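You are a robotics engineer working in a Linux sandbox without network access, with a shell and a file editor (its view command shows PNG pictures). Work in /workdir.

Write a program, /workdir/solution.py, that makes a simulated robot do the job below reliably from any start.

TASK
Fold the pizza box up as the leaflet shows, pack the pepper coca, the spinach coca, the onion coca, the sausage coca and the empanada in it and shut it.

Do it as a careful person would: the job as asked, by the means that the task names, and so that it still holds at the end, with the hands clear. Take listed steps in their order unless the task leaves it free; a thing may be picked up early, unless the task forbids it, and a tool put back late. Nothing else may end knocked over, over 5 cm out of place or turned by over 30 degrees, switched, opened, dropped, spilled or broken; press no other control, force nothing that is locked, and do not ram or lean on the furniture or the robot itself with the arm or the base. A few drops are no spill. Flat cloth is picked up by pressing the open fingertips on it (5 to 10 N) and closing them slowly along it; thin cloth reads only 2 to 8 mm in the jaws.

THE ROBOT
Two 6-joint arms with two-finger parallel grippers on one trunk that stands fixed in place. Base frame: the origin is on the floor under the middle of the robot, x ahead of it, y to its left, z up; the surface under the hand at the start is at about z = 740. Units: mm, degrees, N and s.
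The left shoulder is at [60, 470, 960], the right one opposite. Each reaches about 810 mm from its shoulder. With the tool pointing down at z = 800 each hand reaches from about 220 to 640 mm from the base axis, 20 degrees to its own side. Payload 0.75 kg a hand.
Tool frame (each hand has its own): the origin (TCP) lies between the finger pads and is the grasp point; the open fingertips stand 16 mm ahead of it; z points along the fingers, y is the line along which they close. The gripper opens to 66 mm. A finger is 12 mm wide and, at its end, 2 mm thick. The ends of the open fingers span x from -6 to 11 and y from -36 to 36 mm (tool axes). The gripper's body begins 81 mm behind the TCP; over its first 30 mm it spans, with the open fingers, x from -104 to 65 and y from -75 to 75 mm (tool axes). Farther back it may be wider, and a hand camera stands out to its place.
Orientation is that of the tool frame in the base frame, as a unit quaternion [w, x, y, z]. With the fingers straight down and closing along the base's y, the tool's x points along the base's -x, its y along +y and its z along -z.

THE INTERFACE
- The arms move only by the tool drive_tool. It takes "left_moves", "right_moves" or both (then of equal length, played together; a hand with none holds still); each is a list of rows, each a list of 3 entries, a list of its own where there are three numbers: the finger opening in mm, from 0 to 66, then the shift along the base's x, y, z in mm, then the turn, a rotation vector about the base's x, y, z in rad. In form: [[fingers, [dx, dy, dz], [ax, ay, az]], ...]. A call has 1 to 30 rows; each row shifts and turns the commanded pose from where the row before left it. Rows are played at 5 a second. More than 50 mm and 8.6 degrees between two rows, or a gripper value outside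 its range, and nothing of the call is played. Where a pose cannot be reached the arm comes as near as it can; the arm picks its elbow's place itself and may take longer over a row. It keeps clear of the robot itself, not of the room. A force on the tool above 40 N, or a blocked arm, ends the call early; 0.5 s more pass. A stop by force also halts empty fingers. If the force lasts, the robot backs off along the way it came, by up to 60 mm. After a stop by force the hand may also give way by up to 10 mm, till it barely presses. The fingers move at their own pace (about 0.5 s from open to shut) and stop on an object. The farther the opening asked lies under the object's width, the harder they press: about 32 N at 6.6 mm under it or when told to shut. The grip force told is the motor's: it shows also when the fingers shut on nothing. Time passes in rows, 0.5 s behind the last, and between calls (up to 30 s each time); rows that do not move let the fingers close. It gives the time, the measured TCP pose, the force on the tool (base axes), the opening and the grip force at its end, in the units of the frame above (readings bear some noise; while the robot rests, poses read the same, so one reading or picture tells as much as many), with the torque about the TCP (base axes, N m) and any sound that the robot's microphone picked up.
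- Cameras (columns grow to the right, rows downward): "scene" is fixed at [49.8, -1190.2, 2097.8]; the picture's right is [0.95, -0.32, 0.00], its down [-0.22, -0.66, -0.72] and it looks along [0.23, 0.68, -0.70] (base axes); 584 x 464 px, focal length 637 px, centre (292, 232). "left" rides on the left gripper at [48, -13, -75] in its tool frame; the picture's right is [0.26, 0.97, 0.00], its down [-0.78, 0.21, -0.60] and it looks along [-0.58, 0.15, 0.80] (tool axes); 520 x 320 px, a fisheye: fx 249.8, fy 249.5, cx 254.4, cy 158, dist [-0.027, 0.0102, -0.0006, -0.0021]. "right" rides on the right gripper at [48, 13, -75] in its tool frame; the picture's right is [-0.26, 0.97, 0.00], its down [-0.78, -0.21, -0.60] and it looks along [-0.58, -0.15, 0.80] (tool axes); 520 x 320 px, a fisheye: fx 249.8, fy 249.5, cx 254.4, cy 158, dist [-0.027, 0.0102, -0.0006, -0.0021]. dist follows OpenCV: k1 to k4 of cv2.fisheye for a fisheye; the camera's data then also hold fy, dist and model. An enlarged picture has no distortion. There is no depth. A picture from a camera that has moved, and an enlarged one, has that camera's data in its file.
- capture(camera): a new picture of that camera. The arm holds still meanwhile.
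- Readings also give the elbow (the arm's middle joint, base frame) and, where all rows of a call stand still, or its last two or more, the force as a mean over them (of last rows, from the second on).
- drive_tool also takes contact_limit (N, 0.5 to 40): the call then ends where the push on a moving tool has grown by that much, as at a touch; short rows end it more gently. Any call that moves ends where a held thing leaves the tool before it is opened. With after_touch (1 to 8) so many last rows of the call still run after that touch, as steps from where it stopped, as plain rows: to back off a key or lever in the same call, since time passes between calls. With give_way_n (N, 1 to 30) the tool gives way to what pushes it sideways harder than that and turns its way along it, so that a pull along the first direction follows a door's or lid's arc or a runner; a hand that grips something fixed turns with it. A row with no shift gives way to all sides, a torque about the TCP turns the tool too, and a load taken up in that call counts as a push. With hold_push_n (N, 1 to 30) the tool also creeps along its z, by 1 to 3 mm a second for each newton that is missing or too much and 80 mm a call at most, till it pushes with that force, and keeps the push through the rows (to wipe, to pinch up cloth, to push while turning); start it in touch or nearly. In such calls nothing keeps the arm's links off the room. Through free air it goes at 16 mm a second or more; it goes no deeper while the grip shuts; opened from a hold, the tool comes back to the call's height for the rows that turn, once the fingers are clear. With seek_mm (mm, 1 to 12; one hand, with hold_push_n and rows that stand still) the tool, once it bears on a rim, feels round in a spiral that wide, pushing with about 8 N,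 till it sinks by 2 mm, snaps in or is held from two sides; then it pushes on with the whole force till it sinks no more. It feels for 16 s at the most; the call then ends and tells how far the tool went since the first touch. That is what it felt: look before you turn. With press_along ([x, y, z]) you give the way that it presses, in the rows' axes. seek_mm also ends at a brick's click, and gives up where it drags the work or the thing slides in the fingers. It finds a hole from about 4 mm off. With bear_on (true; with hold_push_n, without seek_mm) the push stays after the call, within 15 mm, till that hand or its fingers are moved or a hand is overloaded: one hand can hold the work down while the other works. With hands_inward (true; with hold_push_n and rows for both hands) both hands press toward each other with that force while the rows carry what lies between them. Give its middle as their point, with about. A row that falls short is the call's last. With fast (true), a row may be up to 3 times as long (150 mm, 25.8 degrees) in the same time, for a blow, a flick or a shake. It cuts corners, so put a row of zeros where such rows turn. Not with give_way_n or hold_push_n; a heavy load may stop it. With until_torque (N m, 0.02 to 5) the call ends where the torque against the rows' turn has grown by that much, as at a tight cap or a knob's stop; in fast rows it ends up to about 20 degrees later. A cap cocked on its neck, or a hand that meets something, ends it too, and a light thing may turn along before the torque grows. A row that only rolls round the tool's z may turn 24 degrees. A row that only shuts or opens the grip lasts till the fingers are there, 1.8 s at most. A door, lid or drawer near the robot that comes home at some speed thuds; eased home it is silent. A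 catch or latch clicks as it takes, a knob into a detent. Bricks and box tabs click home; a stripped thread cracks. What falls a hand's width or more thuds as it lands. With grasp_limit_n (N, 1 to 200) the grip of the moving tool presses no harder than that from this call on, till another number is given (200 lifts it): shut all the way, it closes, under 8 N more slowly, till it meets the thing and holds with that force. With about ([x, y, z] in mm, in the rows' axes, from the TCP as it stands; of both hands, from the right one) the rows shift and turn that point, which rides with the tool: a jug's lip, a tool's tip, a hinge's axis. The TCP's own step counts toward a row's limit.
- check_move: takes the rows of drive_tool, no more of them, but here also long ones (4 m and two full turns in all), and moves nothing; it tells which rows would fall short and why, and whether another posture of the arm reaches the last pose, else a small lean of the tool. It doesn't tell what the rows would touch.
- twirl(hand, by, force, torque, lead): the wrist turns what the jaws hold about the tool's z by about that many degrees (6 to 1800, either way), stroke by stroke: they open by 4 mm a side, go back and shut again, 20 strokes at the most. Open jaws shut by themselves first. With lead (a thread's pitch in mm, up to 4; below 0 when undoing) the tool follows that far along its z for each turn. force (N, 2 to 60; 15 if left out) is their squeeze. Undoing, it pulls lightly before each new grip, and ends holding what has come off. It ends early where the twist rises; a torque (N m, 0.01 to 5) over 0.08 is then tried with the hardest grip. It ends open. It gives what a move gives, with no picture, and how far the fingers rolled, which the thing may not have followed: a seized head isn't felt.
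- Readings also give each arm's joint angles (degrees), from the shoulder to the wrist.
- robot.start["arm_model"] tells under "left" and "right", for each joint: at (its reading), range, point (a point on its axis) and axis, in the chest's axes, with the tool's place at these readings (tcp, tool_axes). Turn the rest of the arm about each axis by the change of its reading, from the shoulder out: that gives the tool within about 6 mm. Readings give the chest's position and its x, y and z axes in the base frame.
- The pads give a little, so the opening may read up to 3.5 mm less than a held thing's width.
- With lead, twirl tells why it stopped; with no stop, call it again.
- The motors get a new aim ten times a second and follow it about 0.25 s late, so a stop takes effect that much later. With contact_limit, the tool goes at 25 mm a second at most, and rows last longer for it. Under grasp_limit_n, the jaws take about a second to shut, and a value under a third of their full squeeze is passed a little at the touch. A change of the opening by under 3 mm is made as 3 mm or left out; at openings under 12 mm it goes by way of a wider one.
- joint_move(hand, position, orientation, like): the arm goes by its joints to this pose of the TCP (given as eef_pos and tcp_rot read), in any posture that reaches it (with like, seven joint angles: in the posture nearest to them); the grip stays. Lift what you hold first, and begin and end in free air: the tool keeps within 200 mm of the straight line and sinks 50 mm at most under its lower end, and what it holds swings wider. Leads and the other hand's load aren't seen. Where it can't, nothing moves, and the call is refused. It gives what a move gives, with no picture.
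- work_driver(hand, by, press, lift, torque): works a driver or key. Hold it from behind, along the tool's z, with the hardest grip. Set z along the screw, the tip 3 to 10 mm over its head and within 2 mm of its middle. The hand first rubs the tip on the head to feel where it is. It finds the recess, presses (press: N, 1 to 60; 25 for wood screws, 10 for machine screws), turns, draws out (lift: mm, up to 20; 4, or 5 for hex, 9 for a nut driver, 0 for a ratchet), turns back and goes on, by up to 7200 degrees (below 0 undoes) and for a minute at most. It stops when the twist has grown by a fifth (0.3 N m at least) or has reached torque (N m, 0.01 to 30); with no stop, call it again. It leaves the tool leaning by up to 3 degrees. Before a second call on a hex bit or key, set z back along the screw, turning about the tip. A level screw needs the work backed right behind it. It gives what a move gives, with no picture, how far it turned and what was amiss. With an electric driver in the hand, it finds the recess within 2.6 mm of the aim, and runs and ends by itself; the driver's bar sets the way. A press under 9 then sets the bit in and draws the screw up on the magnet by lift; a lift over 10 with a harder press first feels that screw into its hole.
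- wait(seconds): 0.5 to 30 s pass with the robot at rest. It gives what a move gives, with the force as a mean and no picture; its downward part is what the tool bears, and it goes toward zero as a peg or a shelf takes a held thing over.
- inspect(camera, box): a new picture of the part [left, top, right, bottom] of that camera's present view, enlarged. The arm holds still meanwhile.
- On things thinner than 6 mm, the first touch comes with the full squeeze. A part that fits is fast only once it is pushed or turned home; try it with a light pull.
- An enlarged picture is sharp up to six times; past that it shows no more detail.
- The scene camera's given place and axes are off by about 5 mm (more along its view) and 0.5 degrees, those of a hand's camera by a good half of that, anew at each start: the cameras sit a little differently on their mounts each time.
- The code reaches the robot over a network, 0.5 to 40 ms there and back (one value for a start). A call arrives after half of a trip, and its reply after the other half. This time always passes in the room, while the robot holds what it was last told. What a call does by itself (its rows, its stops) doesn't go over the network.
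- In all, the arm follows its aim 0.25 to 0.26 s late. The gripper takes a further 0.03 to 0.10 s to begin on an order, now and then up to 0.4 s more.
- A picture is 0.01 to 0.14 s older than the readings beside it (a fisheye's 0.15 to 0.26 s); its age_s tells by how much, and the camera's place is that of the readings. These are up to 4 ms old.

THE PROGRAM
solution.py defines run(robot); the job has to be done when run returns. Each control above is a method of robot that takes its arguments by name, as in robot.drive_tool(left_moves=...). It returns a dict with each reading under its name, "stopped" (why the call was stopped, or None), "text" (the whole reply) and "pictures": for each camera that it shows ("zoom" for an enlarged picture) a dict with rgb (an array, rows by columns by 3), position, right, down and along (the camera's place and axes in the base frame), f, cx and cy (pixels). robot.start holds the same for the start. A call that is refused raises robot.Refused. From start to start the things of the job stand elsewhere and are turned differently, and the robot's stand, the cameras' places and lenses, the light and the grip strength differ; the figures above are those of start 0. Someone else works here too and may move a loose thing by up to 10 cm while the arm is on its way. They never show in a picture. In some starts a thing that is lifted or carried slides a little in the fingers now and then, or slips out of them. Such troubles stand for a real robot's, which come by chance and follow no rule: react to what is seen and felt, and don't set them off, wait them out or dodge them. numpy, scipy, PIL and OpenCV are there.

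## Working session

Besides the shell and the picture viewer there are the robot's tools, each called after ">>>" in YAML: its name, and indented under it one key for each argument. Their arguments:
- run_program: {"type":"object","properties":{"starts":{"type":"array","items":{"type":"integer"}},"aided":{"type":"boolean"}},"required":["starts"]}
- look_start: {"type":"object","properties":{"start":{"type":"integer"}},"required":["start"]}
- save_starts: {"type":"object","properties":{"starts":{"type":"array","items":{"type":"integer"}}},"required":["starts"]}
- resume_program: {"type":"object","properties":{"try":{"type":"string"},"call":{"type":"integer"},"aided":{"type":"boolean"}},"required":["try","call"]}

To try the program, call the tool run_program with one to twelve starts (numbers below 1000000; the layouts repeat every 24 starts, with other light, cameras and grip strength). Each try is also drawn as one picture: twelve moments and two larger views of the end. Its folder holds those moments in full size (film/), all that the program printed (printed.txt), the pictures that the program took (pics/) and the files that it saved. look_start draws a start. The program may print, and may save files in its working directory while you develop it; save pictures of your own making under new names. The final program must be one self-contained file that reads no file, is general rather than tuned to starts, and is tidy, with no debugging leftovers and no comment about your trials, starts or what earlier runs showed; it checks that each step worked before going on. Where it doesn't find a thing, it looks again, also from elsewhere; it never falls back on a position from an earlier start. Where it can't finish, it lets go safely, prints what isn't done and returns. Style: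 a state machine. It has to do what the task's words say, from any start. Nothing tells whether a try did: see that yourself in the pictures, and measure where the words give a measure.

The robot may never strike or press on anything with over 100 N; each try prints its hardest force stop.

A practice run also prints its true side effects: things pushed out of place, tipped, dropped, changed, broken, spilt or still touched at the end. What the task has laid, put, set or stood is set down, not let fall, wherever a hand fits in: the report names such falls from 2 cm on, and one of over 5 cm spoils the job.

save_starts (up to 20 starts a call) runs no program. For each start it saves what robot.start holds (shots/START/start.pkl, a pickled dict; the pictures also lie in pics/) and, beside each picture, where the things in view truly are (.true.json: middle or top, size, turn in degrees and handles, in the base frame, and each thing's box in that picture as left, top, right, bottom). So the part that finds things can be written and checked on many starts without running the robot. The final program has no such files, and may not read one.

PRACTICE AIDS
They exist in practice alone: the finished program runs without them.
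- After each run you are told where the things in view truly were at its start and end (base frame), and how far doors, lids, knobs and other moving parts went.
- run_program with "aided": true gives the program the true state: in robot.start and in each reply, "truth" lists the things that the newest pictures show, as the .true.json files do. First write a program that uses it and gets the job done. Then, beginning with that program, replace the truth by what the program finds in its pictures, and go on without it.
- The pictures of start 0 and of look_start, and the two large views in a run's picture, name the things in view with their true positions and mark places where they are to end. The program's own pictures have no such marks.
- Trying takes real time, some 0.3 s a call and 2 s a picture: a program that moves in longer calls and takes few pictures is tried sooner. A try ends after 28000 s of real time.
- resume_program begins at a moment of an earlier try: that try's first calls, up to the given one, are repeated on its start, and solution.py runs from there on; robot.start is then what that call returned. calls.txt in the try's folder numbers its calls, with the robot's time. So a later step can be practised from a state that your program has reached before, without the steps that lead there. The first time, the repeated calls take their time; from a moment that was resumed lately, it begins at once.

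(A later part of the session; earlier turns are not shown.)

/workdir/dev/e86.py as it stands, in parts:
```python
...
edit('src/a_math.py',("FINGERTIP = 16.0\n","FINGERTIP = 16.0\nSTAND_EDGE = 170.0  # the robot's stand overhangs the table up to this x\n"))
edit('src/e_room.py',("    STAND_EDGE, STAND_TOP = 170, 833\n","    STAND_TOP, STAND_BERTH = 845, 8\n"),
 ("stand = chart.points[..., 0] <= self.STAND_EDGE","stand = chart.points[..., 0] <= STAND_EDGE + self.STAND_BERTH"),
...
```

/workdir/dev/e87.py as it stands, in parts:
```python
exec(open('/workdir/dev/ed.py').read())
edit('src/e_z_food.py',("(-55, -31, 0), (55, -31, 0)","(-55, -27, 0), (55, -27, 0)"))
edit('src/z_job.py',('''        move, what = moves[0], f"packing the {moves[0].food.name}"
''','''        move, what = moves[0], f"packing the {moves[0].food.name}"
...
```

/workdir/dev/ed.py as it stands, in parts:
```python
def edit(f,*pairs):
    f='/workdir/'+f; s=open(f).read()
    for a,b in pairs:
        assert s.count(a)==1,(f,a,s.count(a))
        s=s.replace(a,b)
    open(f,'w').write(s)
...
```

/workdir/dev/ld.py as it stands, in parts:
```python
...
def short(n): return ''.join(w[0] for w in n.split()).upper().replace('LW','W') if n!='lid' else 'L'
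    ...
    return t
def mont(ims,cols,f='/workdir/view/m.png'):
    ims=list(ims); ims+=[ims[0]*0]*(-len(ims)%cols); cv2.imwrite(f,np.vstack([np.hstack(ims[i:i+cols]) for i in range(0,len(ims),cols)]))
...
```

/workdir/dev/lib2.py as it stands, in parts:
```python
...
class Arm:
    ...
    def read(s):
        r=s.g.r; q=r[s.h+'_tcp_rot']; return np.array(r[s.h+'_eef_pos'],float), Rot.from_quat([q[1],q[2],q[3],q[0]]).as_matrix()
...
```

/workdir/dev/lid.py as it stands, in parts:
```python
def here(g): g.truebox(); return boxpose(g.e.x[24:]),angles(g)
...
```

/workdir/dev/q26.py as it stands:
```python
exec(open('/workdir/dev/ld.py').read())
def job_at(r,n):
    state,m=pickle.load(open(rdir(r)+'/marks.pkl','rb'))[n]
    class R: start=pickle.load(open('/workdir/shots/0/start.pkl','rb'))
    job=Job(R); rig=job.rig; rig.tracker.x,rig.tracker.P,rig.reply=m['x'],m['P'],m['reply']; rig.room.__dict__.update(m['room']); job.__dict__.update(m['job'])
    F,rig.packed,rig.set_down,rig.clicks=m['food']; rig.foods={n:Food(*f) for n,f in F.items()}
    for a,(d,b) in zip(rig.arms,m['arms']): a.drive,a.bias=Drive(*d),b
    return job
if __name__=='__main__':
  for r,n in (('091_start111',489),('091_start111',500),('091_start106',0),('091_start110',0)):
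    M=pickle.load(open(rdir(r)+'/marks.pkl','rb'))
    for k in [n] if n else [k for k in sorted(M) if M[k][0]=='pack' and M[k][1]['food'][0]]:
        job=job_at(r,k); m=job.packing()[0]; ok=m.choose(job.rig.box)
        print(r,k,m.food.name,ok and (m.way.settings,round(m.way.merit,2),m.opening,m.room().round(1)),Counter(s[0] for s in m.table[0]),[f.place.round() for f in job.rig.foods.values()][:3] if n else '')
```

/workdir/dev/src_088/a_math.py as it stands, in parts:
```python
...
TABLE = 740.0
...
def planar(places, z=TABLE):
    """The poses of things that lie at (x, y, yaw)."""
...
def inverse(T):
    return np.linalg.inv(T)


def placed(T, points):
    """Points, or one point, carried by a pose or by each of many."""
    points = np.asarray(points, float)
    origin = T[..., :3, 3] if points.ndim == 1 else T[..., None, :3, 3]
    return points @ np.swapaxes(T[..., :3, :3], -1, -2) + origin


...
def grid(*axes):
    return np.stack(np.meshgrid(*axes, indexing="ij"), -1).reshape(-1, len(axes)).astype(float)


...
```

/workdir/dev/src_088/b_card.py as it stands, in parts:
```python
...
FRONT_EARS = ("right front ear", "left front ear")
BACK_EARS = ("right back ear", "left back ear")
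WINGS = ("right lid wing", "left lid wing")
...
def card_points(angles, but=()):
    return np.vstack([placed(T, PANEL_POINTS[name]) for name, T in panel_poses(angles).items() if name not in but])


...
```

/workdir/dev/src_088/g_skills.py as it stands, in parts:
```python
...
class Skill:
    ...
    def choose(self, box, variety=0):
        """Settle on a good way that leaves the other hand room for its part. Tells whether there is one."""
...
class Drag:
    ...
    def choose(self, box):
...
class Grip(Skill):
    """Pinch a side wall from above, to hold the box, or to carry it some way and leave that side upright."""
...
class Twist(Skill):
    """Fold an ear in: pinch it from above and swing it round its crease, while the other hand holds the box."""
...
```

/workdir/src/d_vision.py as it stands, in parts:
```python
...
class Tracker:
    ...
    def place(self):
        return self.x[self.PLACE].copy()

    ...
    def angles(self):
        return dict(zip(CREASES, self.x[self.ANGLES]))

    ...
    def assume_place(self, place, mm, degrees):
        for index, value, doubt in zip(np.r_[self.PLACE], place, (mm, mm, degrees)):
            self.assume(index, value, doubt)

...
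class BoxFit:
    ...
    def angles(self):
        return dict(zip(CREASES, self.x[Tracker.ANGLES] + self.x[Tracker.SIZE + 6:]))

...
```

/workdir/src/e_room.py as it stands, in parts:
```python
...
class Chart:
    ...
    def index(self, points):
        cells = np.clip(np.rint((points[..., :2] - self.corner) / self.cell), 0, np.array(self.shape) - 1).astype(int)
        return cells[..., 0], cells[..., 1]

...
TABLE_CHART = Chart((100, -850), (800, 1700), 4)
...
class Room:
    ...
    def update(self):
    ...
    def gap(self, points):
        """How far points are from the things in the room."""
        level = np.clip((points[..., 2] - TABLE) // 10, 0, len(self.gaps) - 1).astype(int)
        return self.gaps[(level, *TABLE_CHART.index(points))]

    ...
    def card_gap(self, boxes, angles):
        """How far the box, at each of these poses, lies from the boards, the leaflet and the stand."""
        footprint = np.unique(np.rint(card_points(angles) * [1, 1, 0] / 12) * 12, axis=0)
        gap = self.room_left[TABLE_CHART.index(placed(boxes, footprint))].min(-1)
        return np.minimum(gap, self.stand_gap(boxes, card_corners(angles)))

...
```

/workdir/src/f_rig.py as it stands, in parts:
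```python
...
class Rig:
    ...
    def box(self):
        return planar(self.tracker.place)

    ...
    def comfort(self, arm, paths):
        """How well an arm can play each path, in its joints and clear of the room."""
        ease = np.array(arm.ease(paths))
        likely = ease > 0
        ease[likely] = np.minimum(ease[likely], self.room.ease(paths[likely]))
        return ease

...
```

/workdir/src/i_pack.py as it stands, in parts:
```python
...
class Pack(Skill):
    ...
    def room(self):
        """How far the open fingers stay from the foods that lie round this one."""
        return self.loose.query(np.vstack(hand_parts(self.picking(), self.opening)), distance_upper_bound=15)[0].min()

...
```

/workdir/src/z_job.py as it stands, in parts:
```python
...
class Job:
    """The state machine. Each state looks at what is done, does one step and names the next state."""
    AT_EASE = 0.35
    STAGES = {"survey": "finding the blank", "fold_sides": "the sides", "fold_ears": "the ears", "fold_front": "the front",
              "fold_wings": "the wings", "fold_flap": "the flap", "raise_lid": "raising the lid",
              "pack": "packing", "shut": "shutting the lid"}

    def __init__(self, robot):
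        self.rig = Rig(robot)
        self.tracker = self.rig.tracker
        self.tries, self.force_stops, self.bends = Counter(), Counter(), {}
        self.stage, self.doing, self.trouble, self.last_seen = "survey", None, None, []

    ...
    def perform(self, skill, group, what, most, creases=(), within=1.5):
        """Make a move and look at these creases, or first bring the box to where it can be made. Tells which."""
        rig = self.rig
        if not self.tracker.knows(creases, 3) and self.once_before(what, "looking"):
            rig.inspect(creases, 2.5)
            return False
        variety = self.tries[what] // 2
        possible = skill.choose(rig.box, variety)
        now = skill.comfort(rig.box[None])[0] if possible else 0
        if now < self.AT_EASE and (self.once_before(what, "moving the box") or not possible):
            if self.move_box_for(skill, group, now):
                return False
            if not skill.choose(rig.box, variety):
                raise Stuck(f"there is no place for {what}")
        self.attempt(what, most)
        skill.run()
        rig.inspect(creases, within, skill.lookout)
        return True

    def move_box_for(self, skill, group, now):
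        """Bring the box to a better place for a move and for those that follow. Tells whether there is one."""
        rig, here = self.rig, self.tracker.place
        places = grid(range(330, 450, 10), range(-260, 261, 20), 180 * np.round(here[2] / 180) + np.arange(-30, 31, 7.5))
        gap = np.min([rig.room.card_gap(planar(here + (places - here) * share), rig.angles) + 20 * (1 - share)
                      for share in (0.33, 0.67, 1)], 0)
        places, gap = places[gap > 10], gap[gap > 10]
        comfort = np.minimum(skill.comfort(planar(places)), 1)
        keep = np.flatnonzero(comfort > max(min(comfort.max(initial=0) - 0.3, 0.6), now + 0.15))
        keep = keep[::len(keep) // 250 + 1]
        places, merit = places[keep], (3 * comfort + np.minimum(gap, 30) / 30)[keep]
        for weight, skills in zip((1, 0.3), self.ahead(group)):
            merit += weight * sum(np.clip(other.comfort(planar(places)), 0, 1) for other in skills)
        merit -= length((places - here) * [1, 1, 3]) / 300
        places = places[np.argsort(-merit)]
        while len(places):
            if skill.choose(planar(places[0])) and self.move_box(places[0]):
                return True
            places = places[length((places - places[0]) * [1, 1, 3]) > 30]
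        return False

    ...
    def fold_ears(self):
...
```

```bash
cd /workdir; cat > dev/q27.py <<'E'
__name__='x'; exec(open('/workdir/dev/q26.py').read())
job=job_at(sys.argv[1],int(sys.argv[2])); rig=job.rig; here=job.tracker.place; print(here,rig.room.boards,{short(k):round(v) for k,v in rig.angles.items()})
skill=Twist(rig,'right back ear'); places = grid(range(330, 450, 10), range(-260, 261, 20), 180 * np.round(here[2] / 180) + np.arange(-30, 31, 7.5))
G=np.array([rig.room.card_gap(planar(here + (places - here) * share), rig.angles) + 20 * (1 - share) for share in (0.33, 0.67, 1)]); gap=G.min(0)
c=skill.comfort(planar(places)); print('gap ok',(gap>10).sum(),'end ok',(G[2]>10).sum(),'comfort ok',(c>.15).sum(),'both',((gap>10)&(c>.15)).sum(),'here gap',rig.room.card_gap(rig.box[None],rig.angles))
for k in np.argsort(-np.minimum(c*20,gap))[:14]: print(places[k],c[k].round(2),G[:,k].round(),skill.choose(planar(places[k])))
ch=TABLE_CHART; im=np.zeros(ch.shape+(3,),np.uint8); im[rig.room.room_left<=0]=(0,140,200); im[rig.room.leaflet]=(200,200,200)
im[ch.index(placed(rig.box,card_points(rig.angles)))]=(0,255,0); im[ch.index(places[c>.15])]=(0,0,255); im[ch.points[...,0]<=170]//=2; im[ch.points[...,0]<=170]+=40
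cv2.imwrite('/workdir/view/m.png',cv2.resize(im[::-1,::-1],None,fx=2,fy=2,interpolation=cv2.INTER_NEAREST))
E
python3 dev/q27.py 092_start117 263
```

```text
[342.3 -20.3 179.2] [(array([472., 322.,  28.]), (265, 100)), (array([ 400., -466.,    8.]), (180, 100))] {'FW': 1, 'WT': -1, 'IW': -1, 'BW': 0, 'L': 0, 'LF': 0, 'RS': 90, 'RW': 0, 'RFE': 85, 'RBE': -44, 'LS': 91, 'LW': 1, 'LFE': 86, 'LBE': -45}
gap ok 117 end ok 130 comfort ok 1158 both 3 here gap [28.]
[330.   0. 210.] 0.7 [28. 24. 12.] False
[330.  20. 210.] 0.53 [22. 19. 14.] False
[400.   0. 150.] 0.52 [38. 12.  9.] True
[330. -20. 210.] 0.89 [34. 30.  9.] False
[340.  40. 210.] 0.49 [ 9. 11.  8.] False
[340.  20. 210.] 0.65 [21. 15.  8.] False
[330. -40. 210.] 1.1 [39. 23.  8.] False
[330.  40. 210.] 0.37 [17. 12. 16.] False
[350.  -40.  202.5] 0.24 [41. 27.  8.] True
[340.   0. 210.] 0.83 [29. 21.  4.] False
[340. -20. 210.] 1.02 [33. 27.  4.] False
[360.  -20.  202.5] 0.17 [38. 23.  4.] True
[330.  60. 210.] 0.23 [ 8.  3. 20.] False
[410.   0. 150.] 0.3 [37.  3. 13.] True
```

View /workdir/view/m.png

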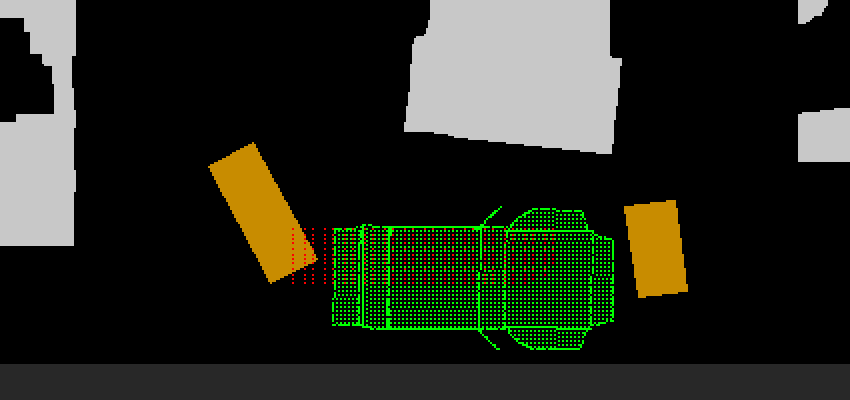

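```bash
cd /workdir; cat > /tmp/e8.py <<'E'
exec(open('/workdir/dev/ed.py').read())
edit('src/z_job.py',
('''    AT_EASE = 0.35
''','''    AT_EASE = 0.35
    ROOMY, TIGHT = 10, (4, -4)  # berths between the box and other things
'''),
('''            if self.move_box_for(skill, group, now):
                return False
''','''            if any(self.move_box_for(skill, group, now, berth) for berth in (self.ROOMY,) + self.TIGHT * (not possible)):
                return False
'''),
('''    def move_box_for(self, skill, group, now):''','''    def move_box_for(self, skill, group, now, berth=ROOMY):'''),
('''        places = grid(range(330, 450, 10), range(-260, 261, 20), 180 * np.round(here[2] / 180) + np.arange(-30, 31, 7.5))
''','''        is_tight = berth < self.ROOMY
        yaws = np.arange(-45, 46, 5) if is_tight else np.arange(-30, 31, 7.5)
        places = grid(range(330, 450, 10), range(-260, 261, 20), 180 * np.round(here[2] / 180) + yaws)
'''),
('''places[gap > 10], gap[gap > 10]''','''places[gap > berth], gap[gap > berth]'''),
('''        keep = np.flatnonzero(comfort > max(min(comfort.max(initial=0) - 0.3, 0.6), now + 0.15))
''','''        keep = np.flatnonzero(comfort > max(0 if is_tight else min(comfort.max(initial=0) - 0.3, 0.6), now + 0.15))
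'''))
edit('src/e_room.py',
('''        gap = self.room_left[TABLE_CHART.index(placed(boxes, footprint))].min(-1)
''','''        gap = np.concatenate([self.room_left[TABLE_CHART.index(placed(some, footprint))].min(-1)
                              for some in np.array_split(boxes, len(boxes) // 1000 + 1)])
'''))
E
python3 /tmp/e8.py; sh b.sh; cat >> dev/fake2.py <<'E'
if os.environ.get('SEED'):
    _rng=np.random.default_rng(int(os.environ['SEED'])*100+st)
    def drift(cls,mm,deg):
        old=cls.run
        def run(s):
            old(s); t=s.rig.tracker; t.assume_place(t.place+_rng.normal(size=3)*[mm,mm,deg],1,.1)
        cls.run=run
    drift(Pry,9,2.5); drift(Press,3,1); drift(Twist,2,.7); drift(Front,4,2); drift(Grip,3,1.2); drift(Drag,6,2); drift(RaiseLid,2,1)
    _sv=Job.survey
    def _survey(s):
        r=_sv(s); s.rig.room.boards=[(p+_rng.normal(size=3)*[3,3,2],z) for p,z in s.rig.room.boards]; s.rig.room.update(); return r
    Job.survey=_survey
    _mb=Job.move_box_for
    def _mb2(s,skill,group,now,berth=10):
        r=_mb(s,skill,group,now,berth)
        if berth<10: _TXT.append(f'0 TIGHT{berth}:{getattr(skill,"name",type(skill).__name__)}:{r}')
        return r
    Job.move_box_for=_mb2
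    Job.check_tray=lambda s:'shut'
E
cat > dev/q28.py <<'E'
__name__='x'; exec(open('/workdir/dev/q26.py').read())
job=job_at('092_start117',263); Job.move_box=lambda s,p:print('move',p,[m.choose(s.rig.box) for m in [Grip(s.rig,(40,0,60),np.r_[placed(inverse(s.rig.box),np.r_[p[:2],TABLE])[:2],p[2]-s.tracker.place[2]])]]) or True
job.tries['looking','folding the right back ear',0]=1; t=time.time(); print(job.fold_ears(),time.time()-t)
E
python3 dev/q28.py
f(){ for i in "$@"; do SEED=1 python3 dev/fake.py $i; done; }; f 21 12 22 8 2 1 3 13 20 19 14 23 > /tmp/f0.txt 2>&1 & f 0 4 5 6 7 9 10 11 15 16 17 18 > /tmp/f1.txt 2>&1; wait; cat /tmp/f0.txt /tmp/f1.txt | sed 's/ 0 [a-z]*:[-0-9/.]*//g; s/([-0-9,]*)//g' | cut -c1-260
```

```text
move [440.  20. 135.] [True]
fold_ears 1.7428929805755615
21 survey sides sides sides sides sides ears ears ears ears ears ears ears ears front front wings wings wings wings wings wings flap flap raise_lid 360 end 06:10 real 22s cpu 23s sim 689s
12 survey sides sides sides sides sides sides ears ears ears ears ears ears ears front front wings wings wings wings wings wings flap flap raise_lid pack 382 end 06:10 real 29s cpu 29s sim 732s
22 survey sides sides sides sides sides ears ears ears ears ears front front wings wings wings wings wings flap flap raise_lid pack 334 end 06:11 real 25s cpu 25s sim 649s
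8 survey sides sides sides sides sides ears ears ears ears ears front front front wings wings wings wings wings wings flap flap raise_lid pack 352 end 06:11 real 27s cpu 27s sim 676s
2 survey sides sides sides sides sides ears ears ears ears ears front wings wings wings wings wings wings flap flap raise_lid pack 343 end 06:12 real 28s cpu 28s sim 681s
1 survey sides sides sides sides sides ears ears ears ears ears ears front wings wings wings wings wings wings wings flap flap raise_lid pack 355 end 06:12 real 28s cpu 28s sim 694s
3 survey sides sides sides sides sides sides ears ears ears ears ears ears ears front front front wings wings wings wings wings wings wings flap flap raise_lid pack 385 end 06:13 real 33s cpu 33s sim 754s
13 survey sides sides sides sides sides sides ears ears ears ears ears ears front front wings wings wings wings wings flap flap raise_lid pack 357 end 06:13 real 32s cpu 32s sim 715s
20 survey sides sides sides sides sides sides sides ears ears ears ears ears front front wings wings wings wings wings flap flap raise_lid 339 end 06:14 real 22s cpu 22s sim 676s
19 survey sides sides sides sides ears ears ears ears ears ears ears front front wings wings wings wings flap flap raise_lid pack 337 end 06:14 real 27s cpu 27s sim 643s
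14 survey sides sides sides sides sides ears ears ears ears ears ears front front wings wings wings wings wings flap flap raise_lid pack 339 end 06:15 real 30s cpu 30s sim 640s
23 survey sides sides sides sides sides ears ears ears ears ears ears front wings wings wings wings wings flap flap raise_lid pack 346 end 06:15 real 28s cpu 28s sim 691s
0 survey sides sides sides sides sides sides ears ears ears ears ears ears front wings wings wings wings wings flap flap raise_lid pack 349 end 06:10 real 22s cpu 22s sim 637s
4 survey sides sides sides sides ears ears ears ears ears ears ears front wings wings wings wings wings wings flap flap raise_lid pack 341 end 06:10 real 27s cpu 27s sim 635s
5 survey sides sides sides sides ears ears ears ears ears front wings wings wings wings wings wings flap flap pack 343 end 06:11 real 25s cpu 25s sim 644s
6 survey sides sides sides sides sides ears ears ears ears ears front wings wings wings wings wings wings flap flap raise_lid pack 336 end 06:11 real 24s cpu 24s sim 663s
7 survey sides sides sides sides sides ears ears ears ears ears ears front wings wings wings wings wings wings wings wings flap flap raise_lid pack pack 365 end 06:12 real 38s cpu 38s sim 711s
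9 survey sides sides sides sides ears ears ears ears ears ears front wings wings wings wings wings wings flap flap raise_lid pack 335 end 06:12 real 22s cpu 23s sim 649s
10 survey sides sides sides sides ears ears ears ears ears ears ears front wings wings wings wings wings wings flap flap raise_lid pack 343 end 06:13 real 25s cpu 25s sim 654s
11 survey sides sides sides sides ears ears ears ears ears ears front wings wings wings wings wings wings flap flap raise_lid pack 339 end 06:13 real 28s cpu 28s sim 647s
15 survey sides sides sides sides ears ears ears ears ears ears front wings wings wings wings wings wings flap flap raise_lid pack 340 end 06:14 real 29s cpu 29s sim 660s
16 survey sides sides sides sides ears ears ears ears ears ears ears front wings wings wings wings wings wings wings flap flap raise_lid 341 end 06:14 real 21s cpu 22s sim 638s
17 survey sides sides sides sides sides ears ears ears ears ears ears front wings wings wings wings wings flap flap raise_lid pack 336 end 06:14 real 23s cpu 23s sim 664s
18 survey sides sides sides sides sides ears ears ears ears ears ears front wings wings wings wings wings wings flap flap raise_lid pack 345 end 06:15 real 28s cpu 28s sim 670s
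```

```bash
cd /workdir; cat src/*.py > solution.py; python3 -m py_compile solution.py && wc -l solution.py; grep -n "truth\|open(\|pickle\|import " solution.py | head -30; ls runs | tail -5
```

```text
2815 solution.py
7:import copy
8:import re
9:from collections import Counter, namedtuple
10:from contextlib import suppress
11:from functools import cached_property, lru_cache
12:from itertools import islice, product
14:import cv2
15:import numpy as np
16:from scipy import ndimage
17:from scipy.spatial import cKDTree
18:from scipy.spatial.transform import Rotation
092_start127
092_start128
092_start129
092_start137
092_start142
```

>>> run_program:
  starts: [165,156,166,155,159,164,144,147,150,153,161,162]
  aided: false

```text
start 165: the program ran to its end; ended at 1855 s after 771 calls; force stops 3, the hardest at 48 N; side effects: none; picture: runs/093_start165/film.png
truly, at the start (base frame, mm): pizza box middle [376.0, 18.0, 741.0], turned 171.0 degrees; pepper coca middle [400.0, 286.0, 760.0], turned -65.0 degrees; pizza box inside top [376.0, 17.0, 743.0], turned 171.0 degrees; spinach coca middle [473.0, 328.0, 760.0], turned -66.0 degrees; onion coca middle [547.0, 371.0, 760.0], turned -56.0 degrees; sausage coca middle [445.0, -457.0, 760.0], turned 99.0 degrees; empanada middle [361.0, -470.0, 760.0], turned 102.0 degrees; pizza box right front ear middle [268.0, 153.0, 741.0], turned to -0.0 degrees (shut 90.0, open 0.0); pizza box front wall middle [394.0, 134.0, 741.0], turned to -0.0 degrees (shut 90.0, open 0.0); pizza box wall top middle [398.0, 163.0, 741.0], turned to -0.0 degrees (shut 90.0, open 0.0); pizza box inner wall middle [402.0, 191.0, 741.0], turned to -0.0 degrees (shut 90.0, open 0.0); pizza box lid middle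 [342.0, -208.0, 741.0], turned to 0.0 degrees (shut 90.0, open 0.0); pizza box back wall middle [359.0, -98.0, 741.0], turned to -0.0 degrees (shut 90.0, open 0.0); pizza box right side middle [251.0, 37.0, 741.0], turned to 0.0 degrees (shut 90.0, open 0.0); pizza box right lid wing middle [226.0, -194.0, 741.0], turned to 0.0 degrees (shut 90.0, open 0.0); pizza box right back ear middle [233.0, -78.0, 741.0], turned to 0.0 degrees (shut 90.0, open 0.0)
truly, at the end (base frame, mm): pizza box middle [388.0, 60.0, 741.0], turned 178.0 degrees; pizza box inside top [388.0, 59.0, 743.0], turned 178.0 degrees; serving board middle [404.0, -463.0, 745.0], turned 99.0 degrees; serving board middle [475.0, 330.0, 745.0], turned -60.0 degrees; pizza box wall top middle [390.0, 149.0, 793.0], turned to 81.0 degrees (shut 90.0, open 0.0); pizza box front wall middle [390.0, 152.0, 767.0], turned to 89.5 degrees (shut 90.0, open 0.0); pizza box inner wall middle [390.0, 145.0, 768.0], turned to 98.1 degrees (shut 90.0, open 0.0); pizza box lid flap middle [390.0, 140.0, 765.0], turned to 85.5 degrees (shut 90.0, open 0.0); pizza box right side middle [287.0, 63.0, 767.0], turned to 91.5 degrees (shut 90.0, open 0.0)
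truly, parts that move: pizza box right front ear turns from 90 (shut) to 0 (open) degrees: -0 at the start, -77.1 to 163.5 on the way, 89.6 at the end; pizza box front wall turns from 90 (shut) to 0 (open) degrees: -0 at the start, -1.4 to 90.6 on the way, 89.5 at the end; pizza box wall top turns from 90 (shut) to 0 (open) degrees: -0 at the start, -0.6 to 98.4 on the way, 81 at the end; pizza box inner wall turns from 90 (shut) to 0 (open) degrees: -0 at the start, -0.1 to 110.9 on the way, 98.1 at the end; pizza box lid turns from 90 (shut) to 0 (open) degrees: 0 at the start, -1.3 to 94.3 on the way, 94.3 at the end; pizza box back wall turns from 90 (shut) to 0 (open) degrees: -0 at the start, -2.1 to 90.6 on the way, 87.9 at the end; pizza box right side turns from 90 (shut) to 0 (open) degrees: 0 at the start, 0 to 161.9 on the way, 91.5 at the end; pizza box right lid wing turns from 90 (shut) to 0 (open) degrees: 0 at the start, 0 to 162.7 on the way, 96.5 at the end

start 156: the program ran to its end; ended at 1826 s after 701 calls; force stops 1, the hardest at 40 N; side effects: none; picture: runs/093_start156/film.png
truly, at the start (base frame, mm): pizza box middle [473.0, 5.0, 742.0], turned -166.0 degrees; pepper coca middle [532.0, 271.0, 760.0], turned 85.0 degrees; pizza box inside top [473.0, 3.0, 743.0], turned -166.0 degrees; spinach coca middle [447.0, 270.0, 760.0], turned 84.0 degrees; onion coca middle [362.0, 270.0, 760.0], turned 94.0 degrees; sausage coca middle [672.0, -395.0, 760.0], turned 176.0 degrees; empanada middle [666.0, -480.0, 760.0], turned 179.0 degrees; pizza box right back ear middle [379.0, -140.0, 741.0], turned to 0.0 degrees (shut 90.0, open 0.0); pizza box right lid wing middle [418.0, -250.0, 741.0], turned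 to 0.0 degrees (shut 90.0, open 0.0); pizza box right front ear middle [321.0, 87.0, 742.0], turned to -0.0 degrees (shut 90.0, open 0.0); pizza box back wall middle [502.0, -109.0, 741.0], turned to 0.0 degrees (shut 90.0, open 0.0); pizza box wall top middle [436.0, 146.0, 742.0], turned to 0.0 degrees (shut 90.0, open 0.0); pizza box inner wall middle [429.0, 174.0, 741.0], turned to 0.0 degrees (shut 90.0, open 0.0); pizza box front wall middle [444.0, 118.0, 742.0], turned to -0.0 degrees (shut 90.0, open 0.0); pizza box lid middle [530.0, -217.0, 741.0], turned to 0.0 degrees (shut 90.0, open 0.0); pizza box right side middle [350.0, -27.0, 741.0], turned to 0.0 degrees (shut 90.0, open 0.0)
truly, at the end (base frame, mm): pizza box middle [400.0, 45.0, 741.0], turned -179.0 degrees; pizza box inside top [400.0, 43.0, 743.0], turned -179.0 degrees; serving board middle [447.0, 271.0, 745.0], turned 90.0 degrees; pizza box wall top middle [399.0, 134.0, 793.0], turned to 83.2 degrees (shut 90.0, open 0.0); pizza box front wall middle [399.0, 137.0, 767.0], turned to 89.5 degrees (shut 90.0, open 0.0); pizza box inner wall middle [399.0, 130.0, 768.0], turned to 95.9 degrees (shut 90.0, open 0.0); pizza box lid flap middle [399.0, 125.0, 765.0], turned to 85.5 degrees (shut 90.0, open 0.0); serving board middle [669.0, -437.0, 745.0], turned 176.0 degrees
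truly, parts that move: pizza box right back ear turns from 90 (shut) to 0 (open) degrees: 0 at the start, -38.6 to 160.6 on the way, 92.8 at the end; pizza box right lid wing turns from 90 (shut) to 0 (open) degrees: 0 at the start, -0.1 to 170.2 on the way, 102 at the end; pizza box right front ear turns from 90 (shut) to 0 (open) degrees: -0 at the start, -68.1 to 162.7 on the way, 89.6 at the end; pizza box back wall turns from 90 (shut) to 0 (open) degrees: 0 at the start, -2.5 to 90.7 on the way, 87.9 at the end; pizza box wall top turns from 90 (shut) to 0 (open) degrees: 0 at the start, -0.6 to 97 on the way, 83.2 at the end; pizza box inner wall turns from 90 (shut) to 0 (open) degrees: 0 at the start, 0 to 109.3 on the way, 95.9 at the end; pizza box front wall turns from 90 (shut) to 0 (open) degrees: -0 at the start, -0.7 to 90.3 on the way, 89.5 at the end; pizza box lid turns from 90 (shut) to 0 (open) degrees: 0 at the start, -1.9 to 94.3 on the way, 94.3 at the end

start 166: the program ran to its end; ended at 1751 s after 742 calls; force stops 1, the hardest at 40 N; side effects: none; picture: runs/093_start166/film.png
truly, at the start (base frame, mm): pizza box middle [345.0, -8.0, 741.0], turned 156.0 degrees; pepper coca middle [596.0, 241.0, 760.0], turned 56.0 degrees; pizza box inside top [344.0, -10.0, 743.0], turned 156.0 degrees; spinach coca middle [522.0, 283.0, 760.0], turned 55.0 degrees; onion coca middle [448.0, 324.0, 760.0], turned 65.0 degrees; sausage coca middle [531.0, -549.0, 760.0], turned -31.0 degrees; empanada middle [575.0, -476.0, 760.0], turned -28.0 degrees; pizza box back wall middle [297.0, -115.0, 741.0], turned to -0.0 degrees (shut 90.0, open 0.0); pizza box left back ear middle [413.0, -167.0, 741.0], turned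 to 0.0 degrees (shut 90.0, open 0.0); pizza box front wall middle [394.0, 98.0, 741.0], turned to -0.0 degrees (shut 90.0, open 0.0); pizza box right front ear middle [278.0, 151.0, 741.0], turned to -0.0 degrees (shut 90.0, open 0.0); pizza box wall top middle [406.0, 125.0, 741.0], turned to -0.0 degrees (shut 90.0, open 0.0); pizza box lid middle [250.0, -217.0, 741.0], turned to -0.0 degrees (shut 90.0, open 0.0); pizza box inner wall middle [417.0, 151.0, 741.0], turned to -0.0 degrees (shut 90.0, open 0.0); pizza box left side middle [461.0, -61.0, 741.0], turned to 0.0 degrees (shut 90.0, open 0.0); pizza box left lid wing middle [356.0, -269.0, 741.0], turned to 0.0 degrees (shut 90.0, open 0.0)
truly, at the end (base frame, mm): pizza box middle [402.0, 72.0, 741.0], turned 178.0 degrees; pizza box inside top [402.0, 71.0, 743.0], turned 178.0 degrees; pizza box wall top middle [406.0, 161.0, 793.0], turned to 84.3 degrees (shut 90.0, open 0.0); serving board middle [553.0, -512.0, 745.0], turned -31.0 degrees; serving board middle [522.0, 283.0, 745.0], turned 61.0 degrees; pizza box front wall middle [406.0, 164.0, 767.0], turned to 89.5 degrees (shut 90.0, open 0.0); pizza box inner wall middle [406.0, 157.0, 768.0], turned to 94.9 degrees (shut 90.0, open 0.0); pizza box lid flap middle [405.0, 152.0, 765.0], turned to 85.3 degrees (shut 90.0, open 0.0); pizza box right side middle [302.0, 76.0, 767.0], turned to 91.4 degrees (shut 90.0, open 0.0); pizza box right lid wing middle [308.0, 71.0, 769.0], turned to 96.5 degrees (shut 90.0, open 0.0); pizza box lid middle [402.0, 65.0, 789.0], turned to 94.5 degrees (shut 90.0, open 0.0)
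truly, parts that move: pizza box back wall turns from 90 (shut) to 0 (open) degrees: -0 at the start, -1.1 to 90.7 on the way, 87.7 at the end; pizza box left back ear turns from 90 (shut) to 0 (open) degrees: 0 at the start, -76.5 to 162 on the way, 89.5 at the end; pizza box front wall turns from 90 (shut) to 0 (open) degrees: -0 at the start, -0.2 to 90.5 on the way, 89.5 at the end; pizza box right front ear turns from 90 (shut) to 0 (open) degrees: -0 at the start, -71.6 to 162.8 on the way, 89.6 at the end; pizza box wall top turns from 90 (shut) to 0 (open) degrees: -0 at the start, -0.4 to 97.6 on the way, 84.3 at the end; pizza box lid turns from 90 (shut) to 0 (open) degrees: -0 at the start, -1.3 to 94.5 on the way, 94.5 at the end; pizza box inner wall turns from 90 (shut) to 0 (open) degrees: -0 at the start, -0.1 to 109.8 on the way, 94.9 at the end; pizza box left side turns from 90 (shut) to 0 (open) degrees: 0 at the start, 0 to 161.6 on the way, 91.2 at the end

start 155: the program ran to its end; ended at 1926 s after 757 calls; force stops 1, the hardest at 40 N; side effects: none; picture: runs/093_start155/film.png
truly, at the start (base frame, mm): pizza box middle [391.0, 106.0, 741.0], turned -160.0 degrees; pepper coca middle [642.0, 301.0, 760.0], turned 11.0 degrees; pizza box inside top [392.0, 105.0, 743.0], turned -160.0 degrees; spinach coca middle [618.0, 383.0, 760.0], turned 10.0 degrees; onion coca middle [594.0, 464.0, 760.0], turned 20.0 degrees; sausage coca middle [658.0, -415.0, 760.0], turned 103.0 degrees; empanada middle [575.0, -434.0, 760.0], turned 106.0 degrees; pizza box right back ear middle [311.0, -46.0, 741.0], turned to 0.0 degrees (shut 90.0, open 0.0); pizza box right side middle [272.0, 64.0, 741.0], turned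 to 0.0 degrees (shut 90.0, open 0.0); pizza box right lid wing middle [360.0, -152.0, 741.0], turned to 0.0 degrees (shut 90.0, open 0.0); pizza box back wall middle [431.0, -4.0, 741.0], turned to -0.0 degrees (shut 90.0, open 0.0); pizza box lid middle [469.0, -109.0, 741.0], turned to 0.0 degrees (shut 90.0, open 0.0); pizza box right front ear middle [232.0, 174.0, 741.0], turned to -0.0 degrees (shut 90.0, open 0.0); pizza box front wall middle [352.0, 217.0, 741.0], turned to -0.0 degrees (shut 90.0, open 0.0); pizza box wall top middle [342.0, 244.0, 741.0], turned to -0.0 degrees (shut 90.0, open 0.0); pizza box inner wall middle [333.0, 271.0, 741.0], turned to -0.0 degrees (shut 90.0, open 0.0)
truly, at the end (base frame, mm): pizza box middle [339.0, 90.0, 741.0], turned -178.0 degrees; pizza box inside top [339.0, 88.0, 743.0], turned -178.0 degrees; pizza box wall top middle [336.0, 178.0, 793.0], turned to 80.9 degrees (shut 90.0, open 0.0); pizza box front wall middle [336.0, 181.0, 767.0], turned to 89.5 degrees (shut 90.0, open 0.0); pizza box inner wall middle [336.0, 174.0, 769.0], turned to 98.2 degrees (shut 90.0, open 0.0); pizza box lid flap middle [336.0, 170.0, 765.0], turned to 85.5 degrees (shut 90.0, open 0.0); serving board middle [617.0, -424.0, 745.0], turned 103.0 degrees; pizza box lid middle [339.0, 83.0, 789.0], turned to 94.3 degrees (shut 90.0, open 0.0); serving board middle [617.0, 384.0, 745.0], turned 16.0 degrees; pizza box right side middle [238.0, 86.0, 767.0], turned to 91.4 degrees (shut 90.0, open 0.0); pizza box right lid wing middle [243.0, 82.0, 769.0], turned to 93.3 degrees (shut 90.0, open 0.0)
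truly, parts that move: pizza box right back ear turns from 90 (shut) to 0 (open) degrees: 0 at the start, -59.4 to 162.4 on the way, 92.2 at the end; pizza box right side turns from 90 (shut) to 0 (open) degrees: 0 at the start, 0 to 156.3 on the way, 91.4 at the end; pizza box right lid wing turns from 90 (shut) to 0 (open) degrees: 0 at the start, 0 to 155.9 on the way, 93.3 at the end; pizza box back wall turns from 90 (shut) to 0 (open) degrees: -0 at the start, -3.1 to 90.7 on the way, 87.8 at the end; pizza box lid turns from 90 (shut) to 0 (open) degrees: 0 at the start, -1.3 to 94.3 on the way, 94.3 at the end; pizza box right front ear turns from 90 (shut) to 0 (open) degrees: -0 at the start, -59.1 to 162.6 on the way, 89.6 at the end; pizza box front wall turns from 90 (shut) to 0 (open) degrees: -0 at the start, -0.1 to 90.5 on the way, 89.5 at the end; pizza box wall top turns from 90 (shut) to 0 (open) degrees: -0 at the start, -0.1 to 98.2 on the way, 80.9 at the end

start 159: the program ran to its end; ended at 1814 s after 718 calls; force stops 1, the hardest at 40 N; side effects: none; picture: runs/093_start159/film.png
truly, at the start (base frame, mm): pizza box middle [403.0, 53.0, 741.0], turned 164.0 degrees; pepper coca middle [480.0, 478.0, 760.0], turned 98.0 degrees; pizza box inside top [403.0, 51.0, 743.0], turned 164.0 degrees; spinach coca middle [397.0, 458.0, 760.0], turned 97.0 degrees; onion coca middle [314.0, 439.0, 760.0], turned 107.0 degrees; sausage coca middle [666.0, -384.0, 760.0], turned 101.0 degrees; empanada middle [582.0, -399.0, 760.0], turned 104.0 degrees; pizza box right back ear middle [249.0, -23.0, 741.0], turned to 0.0 degrees (shut 90.0, open 0.0); pizza box back wall middle [370.0, -60.0, 741.0], turned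 to -0.0 degrees (shut 90.0, open 0.0); pizza box right lid wing middle [225.0, -137.0, 741.0], turned to 0.0 degrees (shut 90.0, open 0.0); pizza box lid middle [338.0, -167.0, 741.0], turned to 0.0 degrees (shut 90.0, open 0.0); pizza box right side middle [281.0, 89.0, 741.0], turned to 0.0 degrees (shut 90.0, open 0.0); pizza box left back ear middle [492.0, -95.0, 741.0], turned to 0.0 degrees (shut 90.0, open 0.0); pizza box lid flap middle [308.0, -270.0, 741.0], turned to 0.0 degrees (shut 90.0, open 0.0); pizza box left lid wing middle [450.0, -203.0, 741.0], turned to 0.0 degrees (shut 90.0, open 0.0); pizza box left side middle [525.0, 17.0, 741.0], turned to 0.0 degrees (shut 90.0, open 0.0)
truly, at the end (base frame, mm): pizza box middle [386.0, 55.0, 741.0], turned 173.0 degrees; pizza box inside top [385.0, 53.0, 743.0], turned 173.0 degrees; serving board middle [397.0, 458.0, 745.0], turned 103.0 degrees; pizza box wall top middle [396.0, 143.0, 793.0], turned to 84.5 degrees (shut 90.0, open 0.0); pizza box front wall middle [397.0, 146.0, 767.0], turned to 89.5 degrees (shut 90.0, open 0.0); pizza box inner wall middle [396.0, 139.0, 768.0], turned to 94.6 degrees (shut 90.0, open 0.0); pizza box lid flap middle [395.0, 134.0, 768.0], turned to 86.2 degrees (shut 90.0, open 0.0); serving board middle [624.0, -391.0, 745.0], turned 100.0 degrees
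truly, parts that move: pizza box right back ear turns from 90 (shut) to 0 (open) degrees: 0 at the start, -68.7 to 165.6 on the way, 91.3 at the end; pizza box back wall turns from 90 (shut) to 0 (open) degrees: -0 at the start, -1.4 to 90.7 on the way, 87.7 at the end; pizza box right lid wing turns from 90 (shut) to 0 (open) degrees: 0 at the start, 0 to 158.1 on the way, 94.6 at the end; pizza box lid turns from 90 (shut) to 0 (open) degrees: 0 at the start, -1.3 to 93.6 on the way, 93.6 at the end; pizza box right side turns from 90 (shut) to 0 (open) degrees: 0 at the start, 0 to 159.1 on the way, 91.5 at the end; pizza box left back ear turns from 90 (shut) to 0 (open) degrees: 0 at the start, -74.1 to 164.4 on the way, 90.6 at the end; pizza box lid flap turns from 90 (shut) to 0 (open) degrees: 0 at the start, 0 to 111.8 on the way, 86.2 at the end; pizza box left lid wing turns from 90 (shut) to 0 (open) degrees: 0 at the start, 0 to 160.3 on the way, 95.9 at the end

start 164: the program ran to its end; ended at 1890 s after 734 calls; force stops 1, the hardest at 40 N; side effects: none; picture: runs/093_start164/film.png
truly, at the start (base frame, mm): pizza box middle [333.0, 103.0, 742.0], turned -165.0 degrees; pepper coca middle [308.0, 457.0, 760.0], turned -21.0 degrees; pizza box inside top [333.0, 102.0, 743.0], turned -165.0 degrees; spinach coca middle [332.0, 538.0, 760.0], turned -23.0 degrees; onion coca middle [356.0, 620.0, 760.0], turned -13.0 degrees; sausage coca middle [358.0, -393.0, 760.0], turned 54.0 degrees; empanada middle [289.0, -343.0, 760.0], turned 57.0 degrees; pizza box right back ear middle [240.0, -42.0, 742.0], turned to 0.0 degrees (shut 90.0, open 0.0); pizza box back wall middle [363.0, -10.0, 742.0], turned to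 -0.0 degrees (shut 90.0, open 0.0); pizza box right side middle [210.0, 70.0, 742.0], turned to -0.0 degrees (shut 90.0, open 0.0); pizza box right lid wing middle [280.0, -152.0, 741.0], turned to 0.0 degrees (shut 90.0, open 0.0); pizza box lid middle [392.0, -118.0, 741.0], turned to 0.0 degrees (shut 90.0, open 0.0); pizza box left back ear middle [486.0, 23.0, 742.0], turned to -0.0 degrees (shut 90.0, open 0.0); pizza box right front ear middle [180.0, 184.0, 741.0], turned to 0.0 degrees (shut 90.0, open 0.0); pizza box front wall middle [303.0, 216.0, 741.0], turned to 0.0 degrees (shut 90.0, open 0.0); pizza box left side middle [456.0, 136.0, 742.0], turned to -0.0 degrees (shut 90.0, open 0.0)
truly, at the end (base frame, mm): pizza box middle [343.0, 61.0, 741.0], turned -166.0 degrees; pizza box inside top [344.0, 59.0, 743.0], turned -166.0 degrees; serving board middle [323.0, -368.0, 745.0], turned 54.0 degrees; serving board middle [332.0, 538.0, 745.0], turned -16.0 degrees; pizza box wall top middle [321.0, 146.0, 793.0], turned to 81.9 degrees (shut 90.0, open 0.0); pizza box front wall middle [321.0, 150.0, 767.0], turned to 89.5 degrees (shut 90.0, open 0.0); pizza box inner wall middle [322.0, 143.0, 768.0], turned to 97.2 degrees (shut 90.0, open 0.0); pizza box lid flap middle [324.0, 138.0, 765.0], turned to 85.3 degrees (shut 90.0, open 0.0); pizza box lid middle [345.0, 54.0, 789.0], turned to 94.5 degrees (shut 90.0, open 0.0)
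truly, parts that move: pizza box right back ear turns from 90 (shut) to 0 (open) degrees: 0 at the start, -76.5 to 163.1 on the way, 90.2 at the end; pizza box back wall turns from 90 (shut) to 0 (open) degrees: -0 at the start, -2.4 to 90.7 on the way, 87.7 at the end; pizza box right side turns from 90 (shut) to 0 (open) degrees: -0 at the start, -0 to 161.6 on the way, 91.5 at the end; pizza box right lid wing turns from 90 (shut) to 0 (open) degrees: 0 at the start, 0 to 157.8 on the way, 94.2 at the end; pizza box lid turns from 90 (shut) to 0 (open) degrees: 0 at the start, -1.4 to 94.5 on the way, 94.5 at the end; pizza box left back ear turns from 90 (shut) to 0 (open) degrees: -0 at the start, -72.4 to 165.2 on the way, 89.5 at the end; pizza box right front ear turns from 90 (shut) to 0 (open) degrees: 0 at the start, -76.1 to 163.1 on the way, 89.6 at the end; pizza box front wall turns from 90 (shut) to 0 (open) degrees: 0 at the start, 0 to 90.5 on the way, 89.5 at the end

start 144: the program ran to its end; ended at 1836 s after 753 calls; force stops 1, the hardest at 40 N; side effects: none; picture: runs/093_start144/film.png
truly, at the start (base frame, mm): pizza box middle [442.0, 134.0, 741.0], turned 179.0 degrees; pepper coca middle [365.0, 463.0, 760.0], turned -62.0 degrees; pizza box inside top [442.0, 132.0, 743.0], turned 179.0 degrees; spinach coca middle [437.0, 509.0, 760.0], turned -64.0 degrees; onion coca middle [509.0, 555.0, 760.0], turned -54.0 degrees; sausage coca middle [431.0, -427.0, 760.0], turned 23.0 degrees; empanada middle [398.0, -348.0, 760.0], turned 26.0 degrees; pizza box right lid wing middle [319.0, -96.0, 741.0], turned to 0.0 degrees (shut 90.0, open 0.0); pizza box right back ear middle [312.0, 21.0, 741.0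], turned to 0.0 degrees (shut 90.0, open 0.0); pizza box lid middle [436.0, -95.0, 741.0], turned to 0.0 degrees (shut 90.0, open 0.0); pizza box back wall middle [439.0, 17.0, 741.0], turned to -0.0 degrees (shut 90.0, open 0.0); pizza box lid flap middle [433.0, -203.0, 741.0], turned to 0.0 degrees (shut 90.0, open 0.0); pizza box right side middle [314.0, 137.0, 741.0], turned to 0.0 degrees (shut 90.0, open 0.0); pizza box left lid wing middle [552.0, -102.0, 741.0], turned to 0.0 degrees (shut 90.0, open 0.0); serving board middle [437.0, 509.0, 745.0], turned -57.0 degrees; pizza box left back ear middle [565.0, 14.0, 741.0], turned to 0.0 degrees (shut 90.0, open 0.0)
truly, at the end (base frame, mm): pizza box middle [352.0, 67.0, 741.0], turned -158.0 degrees; pizza box inside top [352.0, 65.0, 743.0], turned -158.0 degrees; serving board middle [413.0, -385.0, 745.0], turned 22.0 degrees; serving board middle [437.0, 509.0, 745.0], turned -57.0 degrees; pizza box wall top middle [318.0, 149.0, 793.0], turned to 82.4 degrees (shut 90.0, open 0.0); pizza box front wall middle [317.0, 152.0, 767.0], turned to 89.6 degrees (shut 90.0, open 0.0); pizza box inner wall middle [320.0, 146.0, 768.0], turned to 97.8 degrees (shut 90.0, open 0.0); pizza box lid flap middle [321.0, 142.0, 765.0], turned to 84.1 degrees (shut 90.0, open 0.0); pizza box left side middle [445.0, 105.0, 767.0], turned to 91.1 degrees (shut 90.0, open 0.0); pizza box lid middle [354.0, 60.0, 789.0], turned to 94.5 degrees (shut 90.0, open 0.0)
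truly, parts that move: pizza box right lid wing turns from 90 (shut) to 0 (open) degrees: 0 at the start, 0 to 158.4 on the way, 94.5 at the end; pizza box right back ear turns from 90 (shut) to 0 (open) degrees: 0 at the start, -77.9 to 163.1 on the way, 90.3 at the end; pizza box lid turns from 90 (shut) to 0 (open) degrees: 0 at the start, -1.5 to 94.5 on the way, 94.5 at the end; pizza box back wall turns from 90 (shut) to 0 (open) degrees: -0 at the start, -4.7 to 90.7 on the way, 87.7 at the end; pizza box lid flap turns from 90 (shut) to 0 (open) degrees: 0 at the start, 0 to 113.4 on the way, 84.1 at the end; pizza box right side turns from 90 (shut) to 0 (open) degrees: 0 at the start, 0 to 160.8 on the way, 91.4 at the end; pizza box left lid wing turns from 90 (shut) to 0 (open) degrees: 0 at the start, 0 to 161 on the way, 96 at the end; pizza box left back ear turns from 90 (shut) to 0 (open) degrees: 0 at the start, -76.2 to 162.7 on the way, 89.9 at the end

start 147: the program ran to its end; ended at 1778 s after 703 calls; force stops 0; side effects: none; picture: runs/093_start147/film.png
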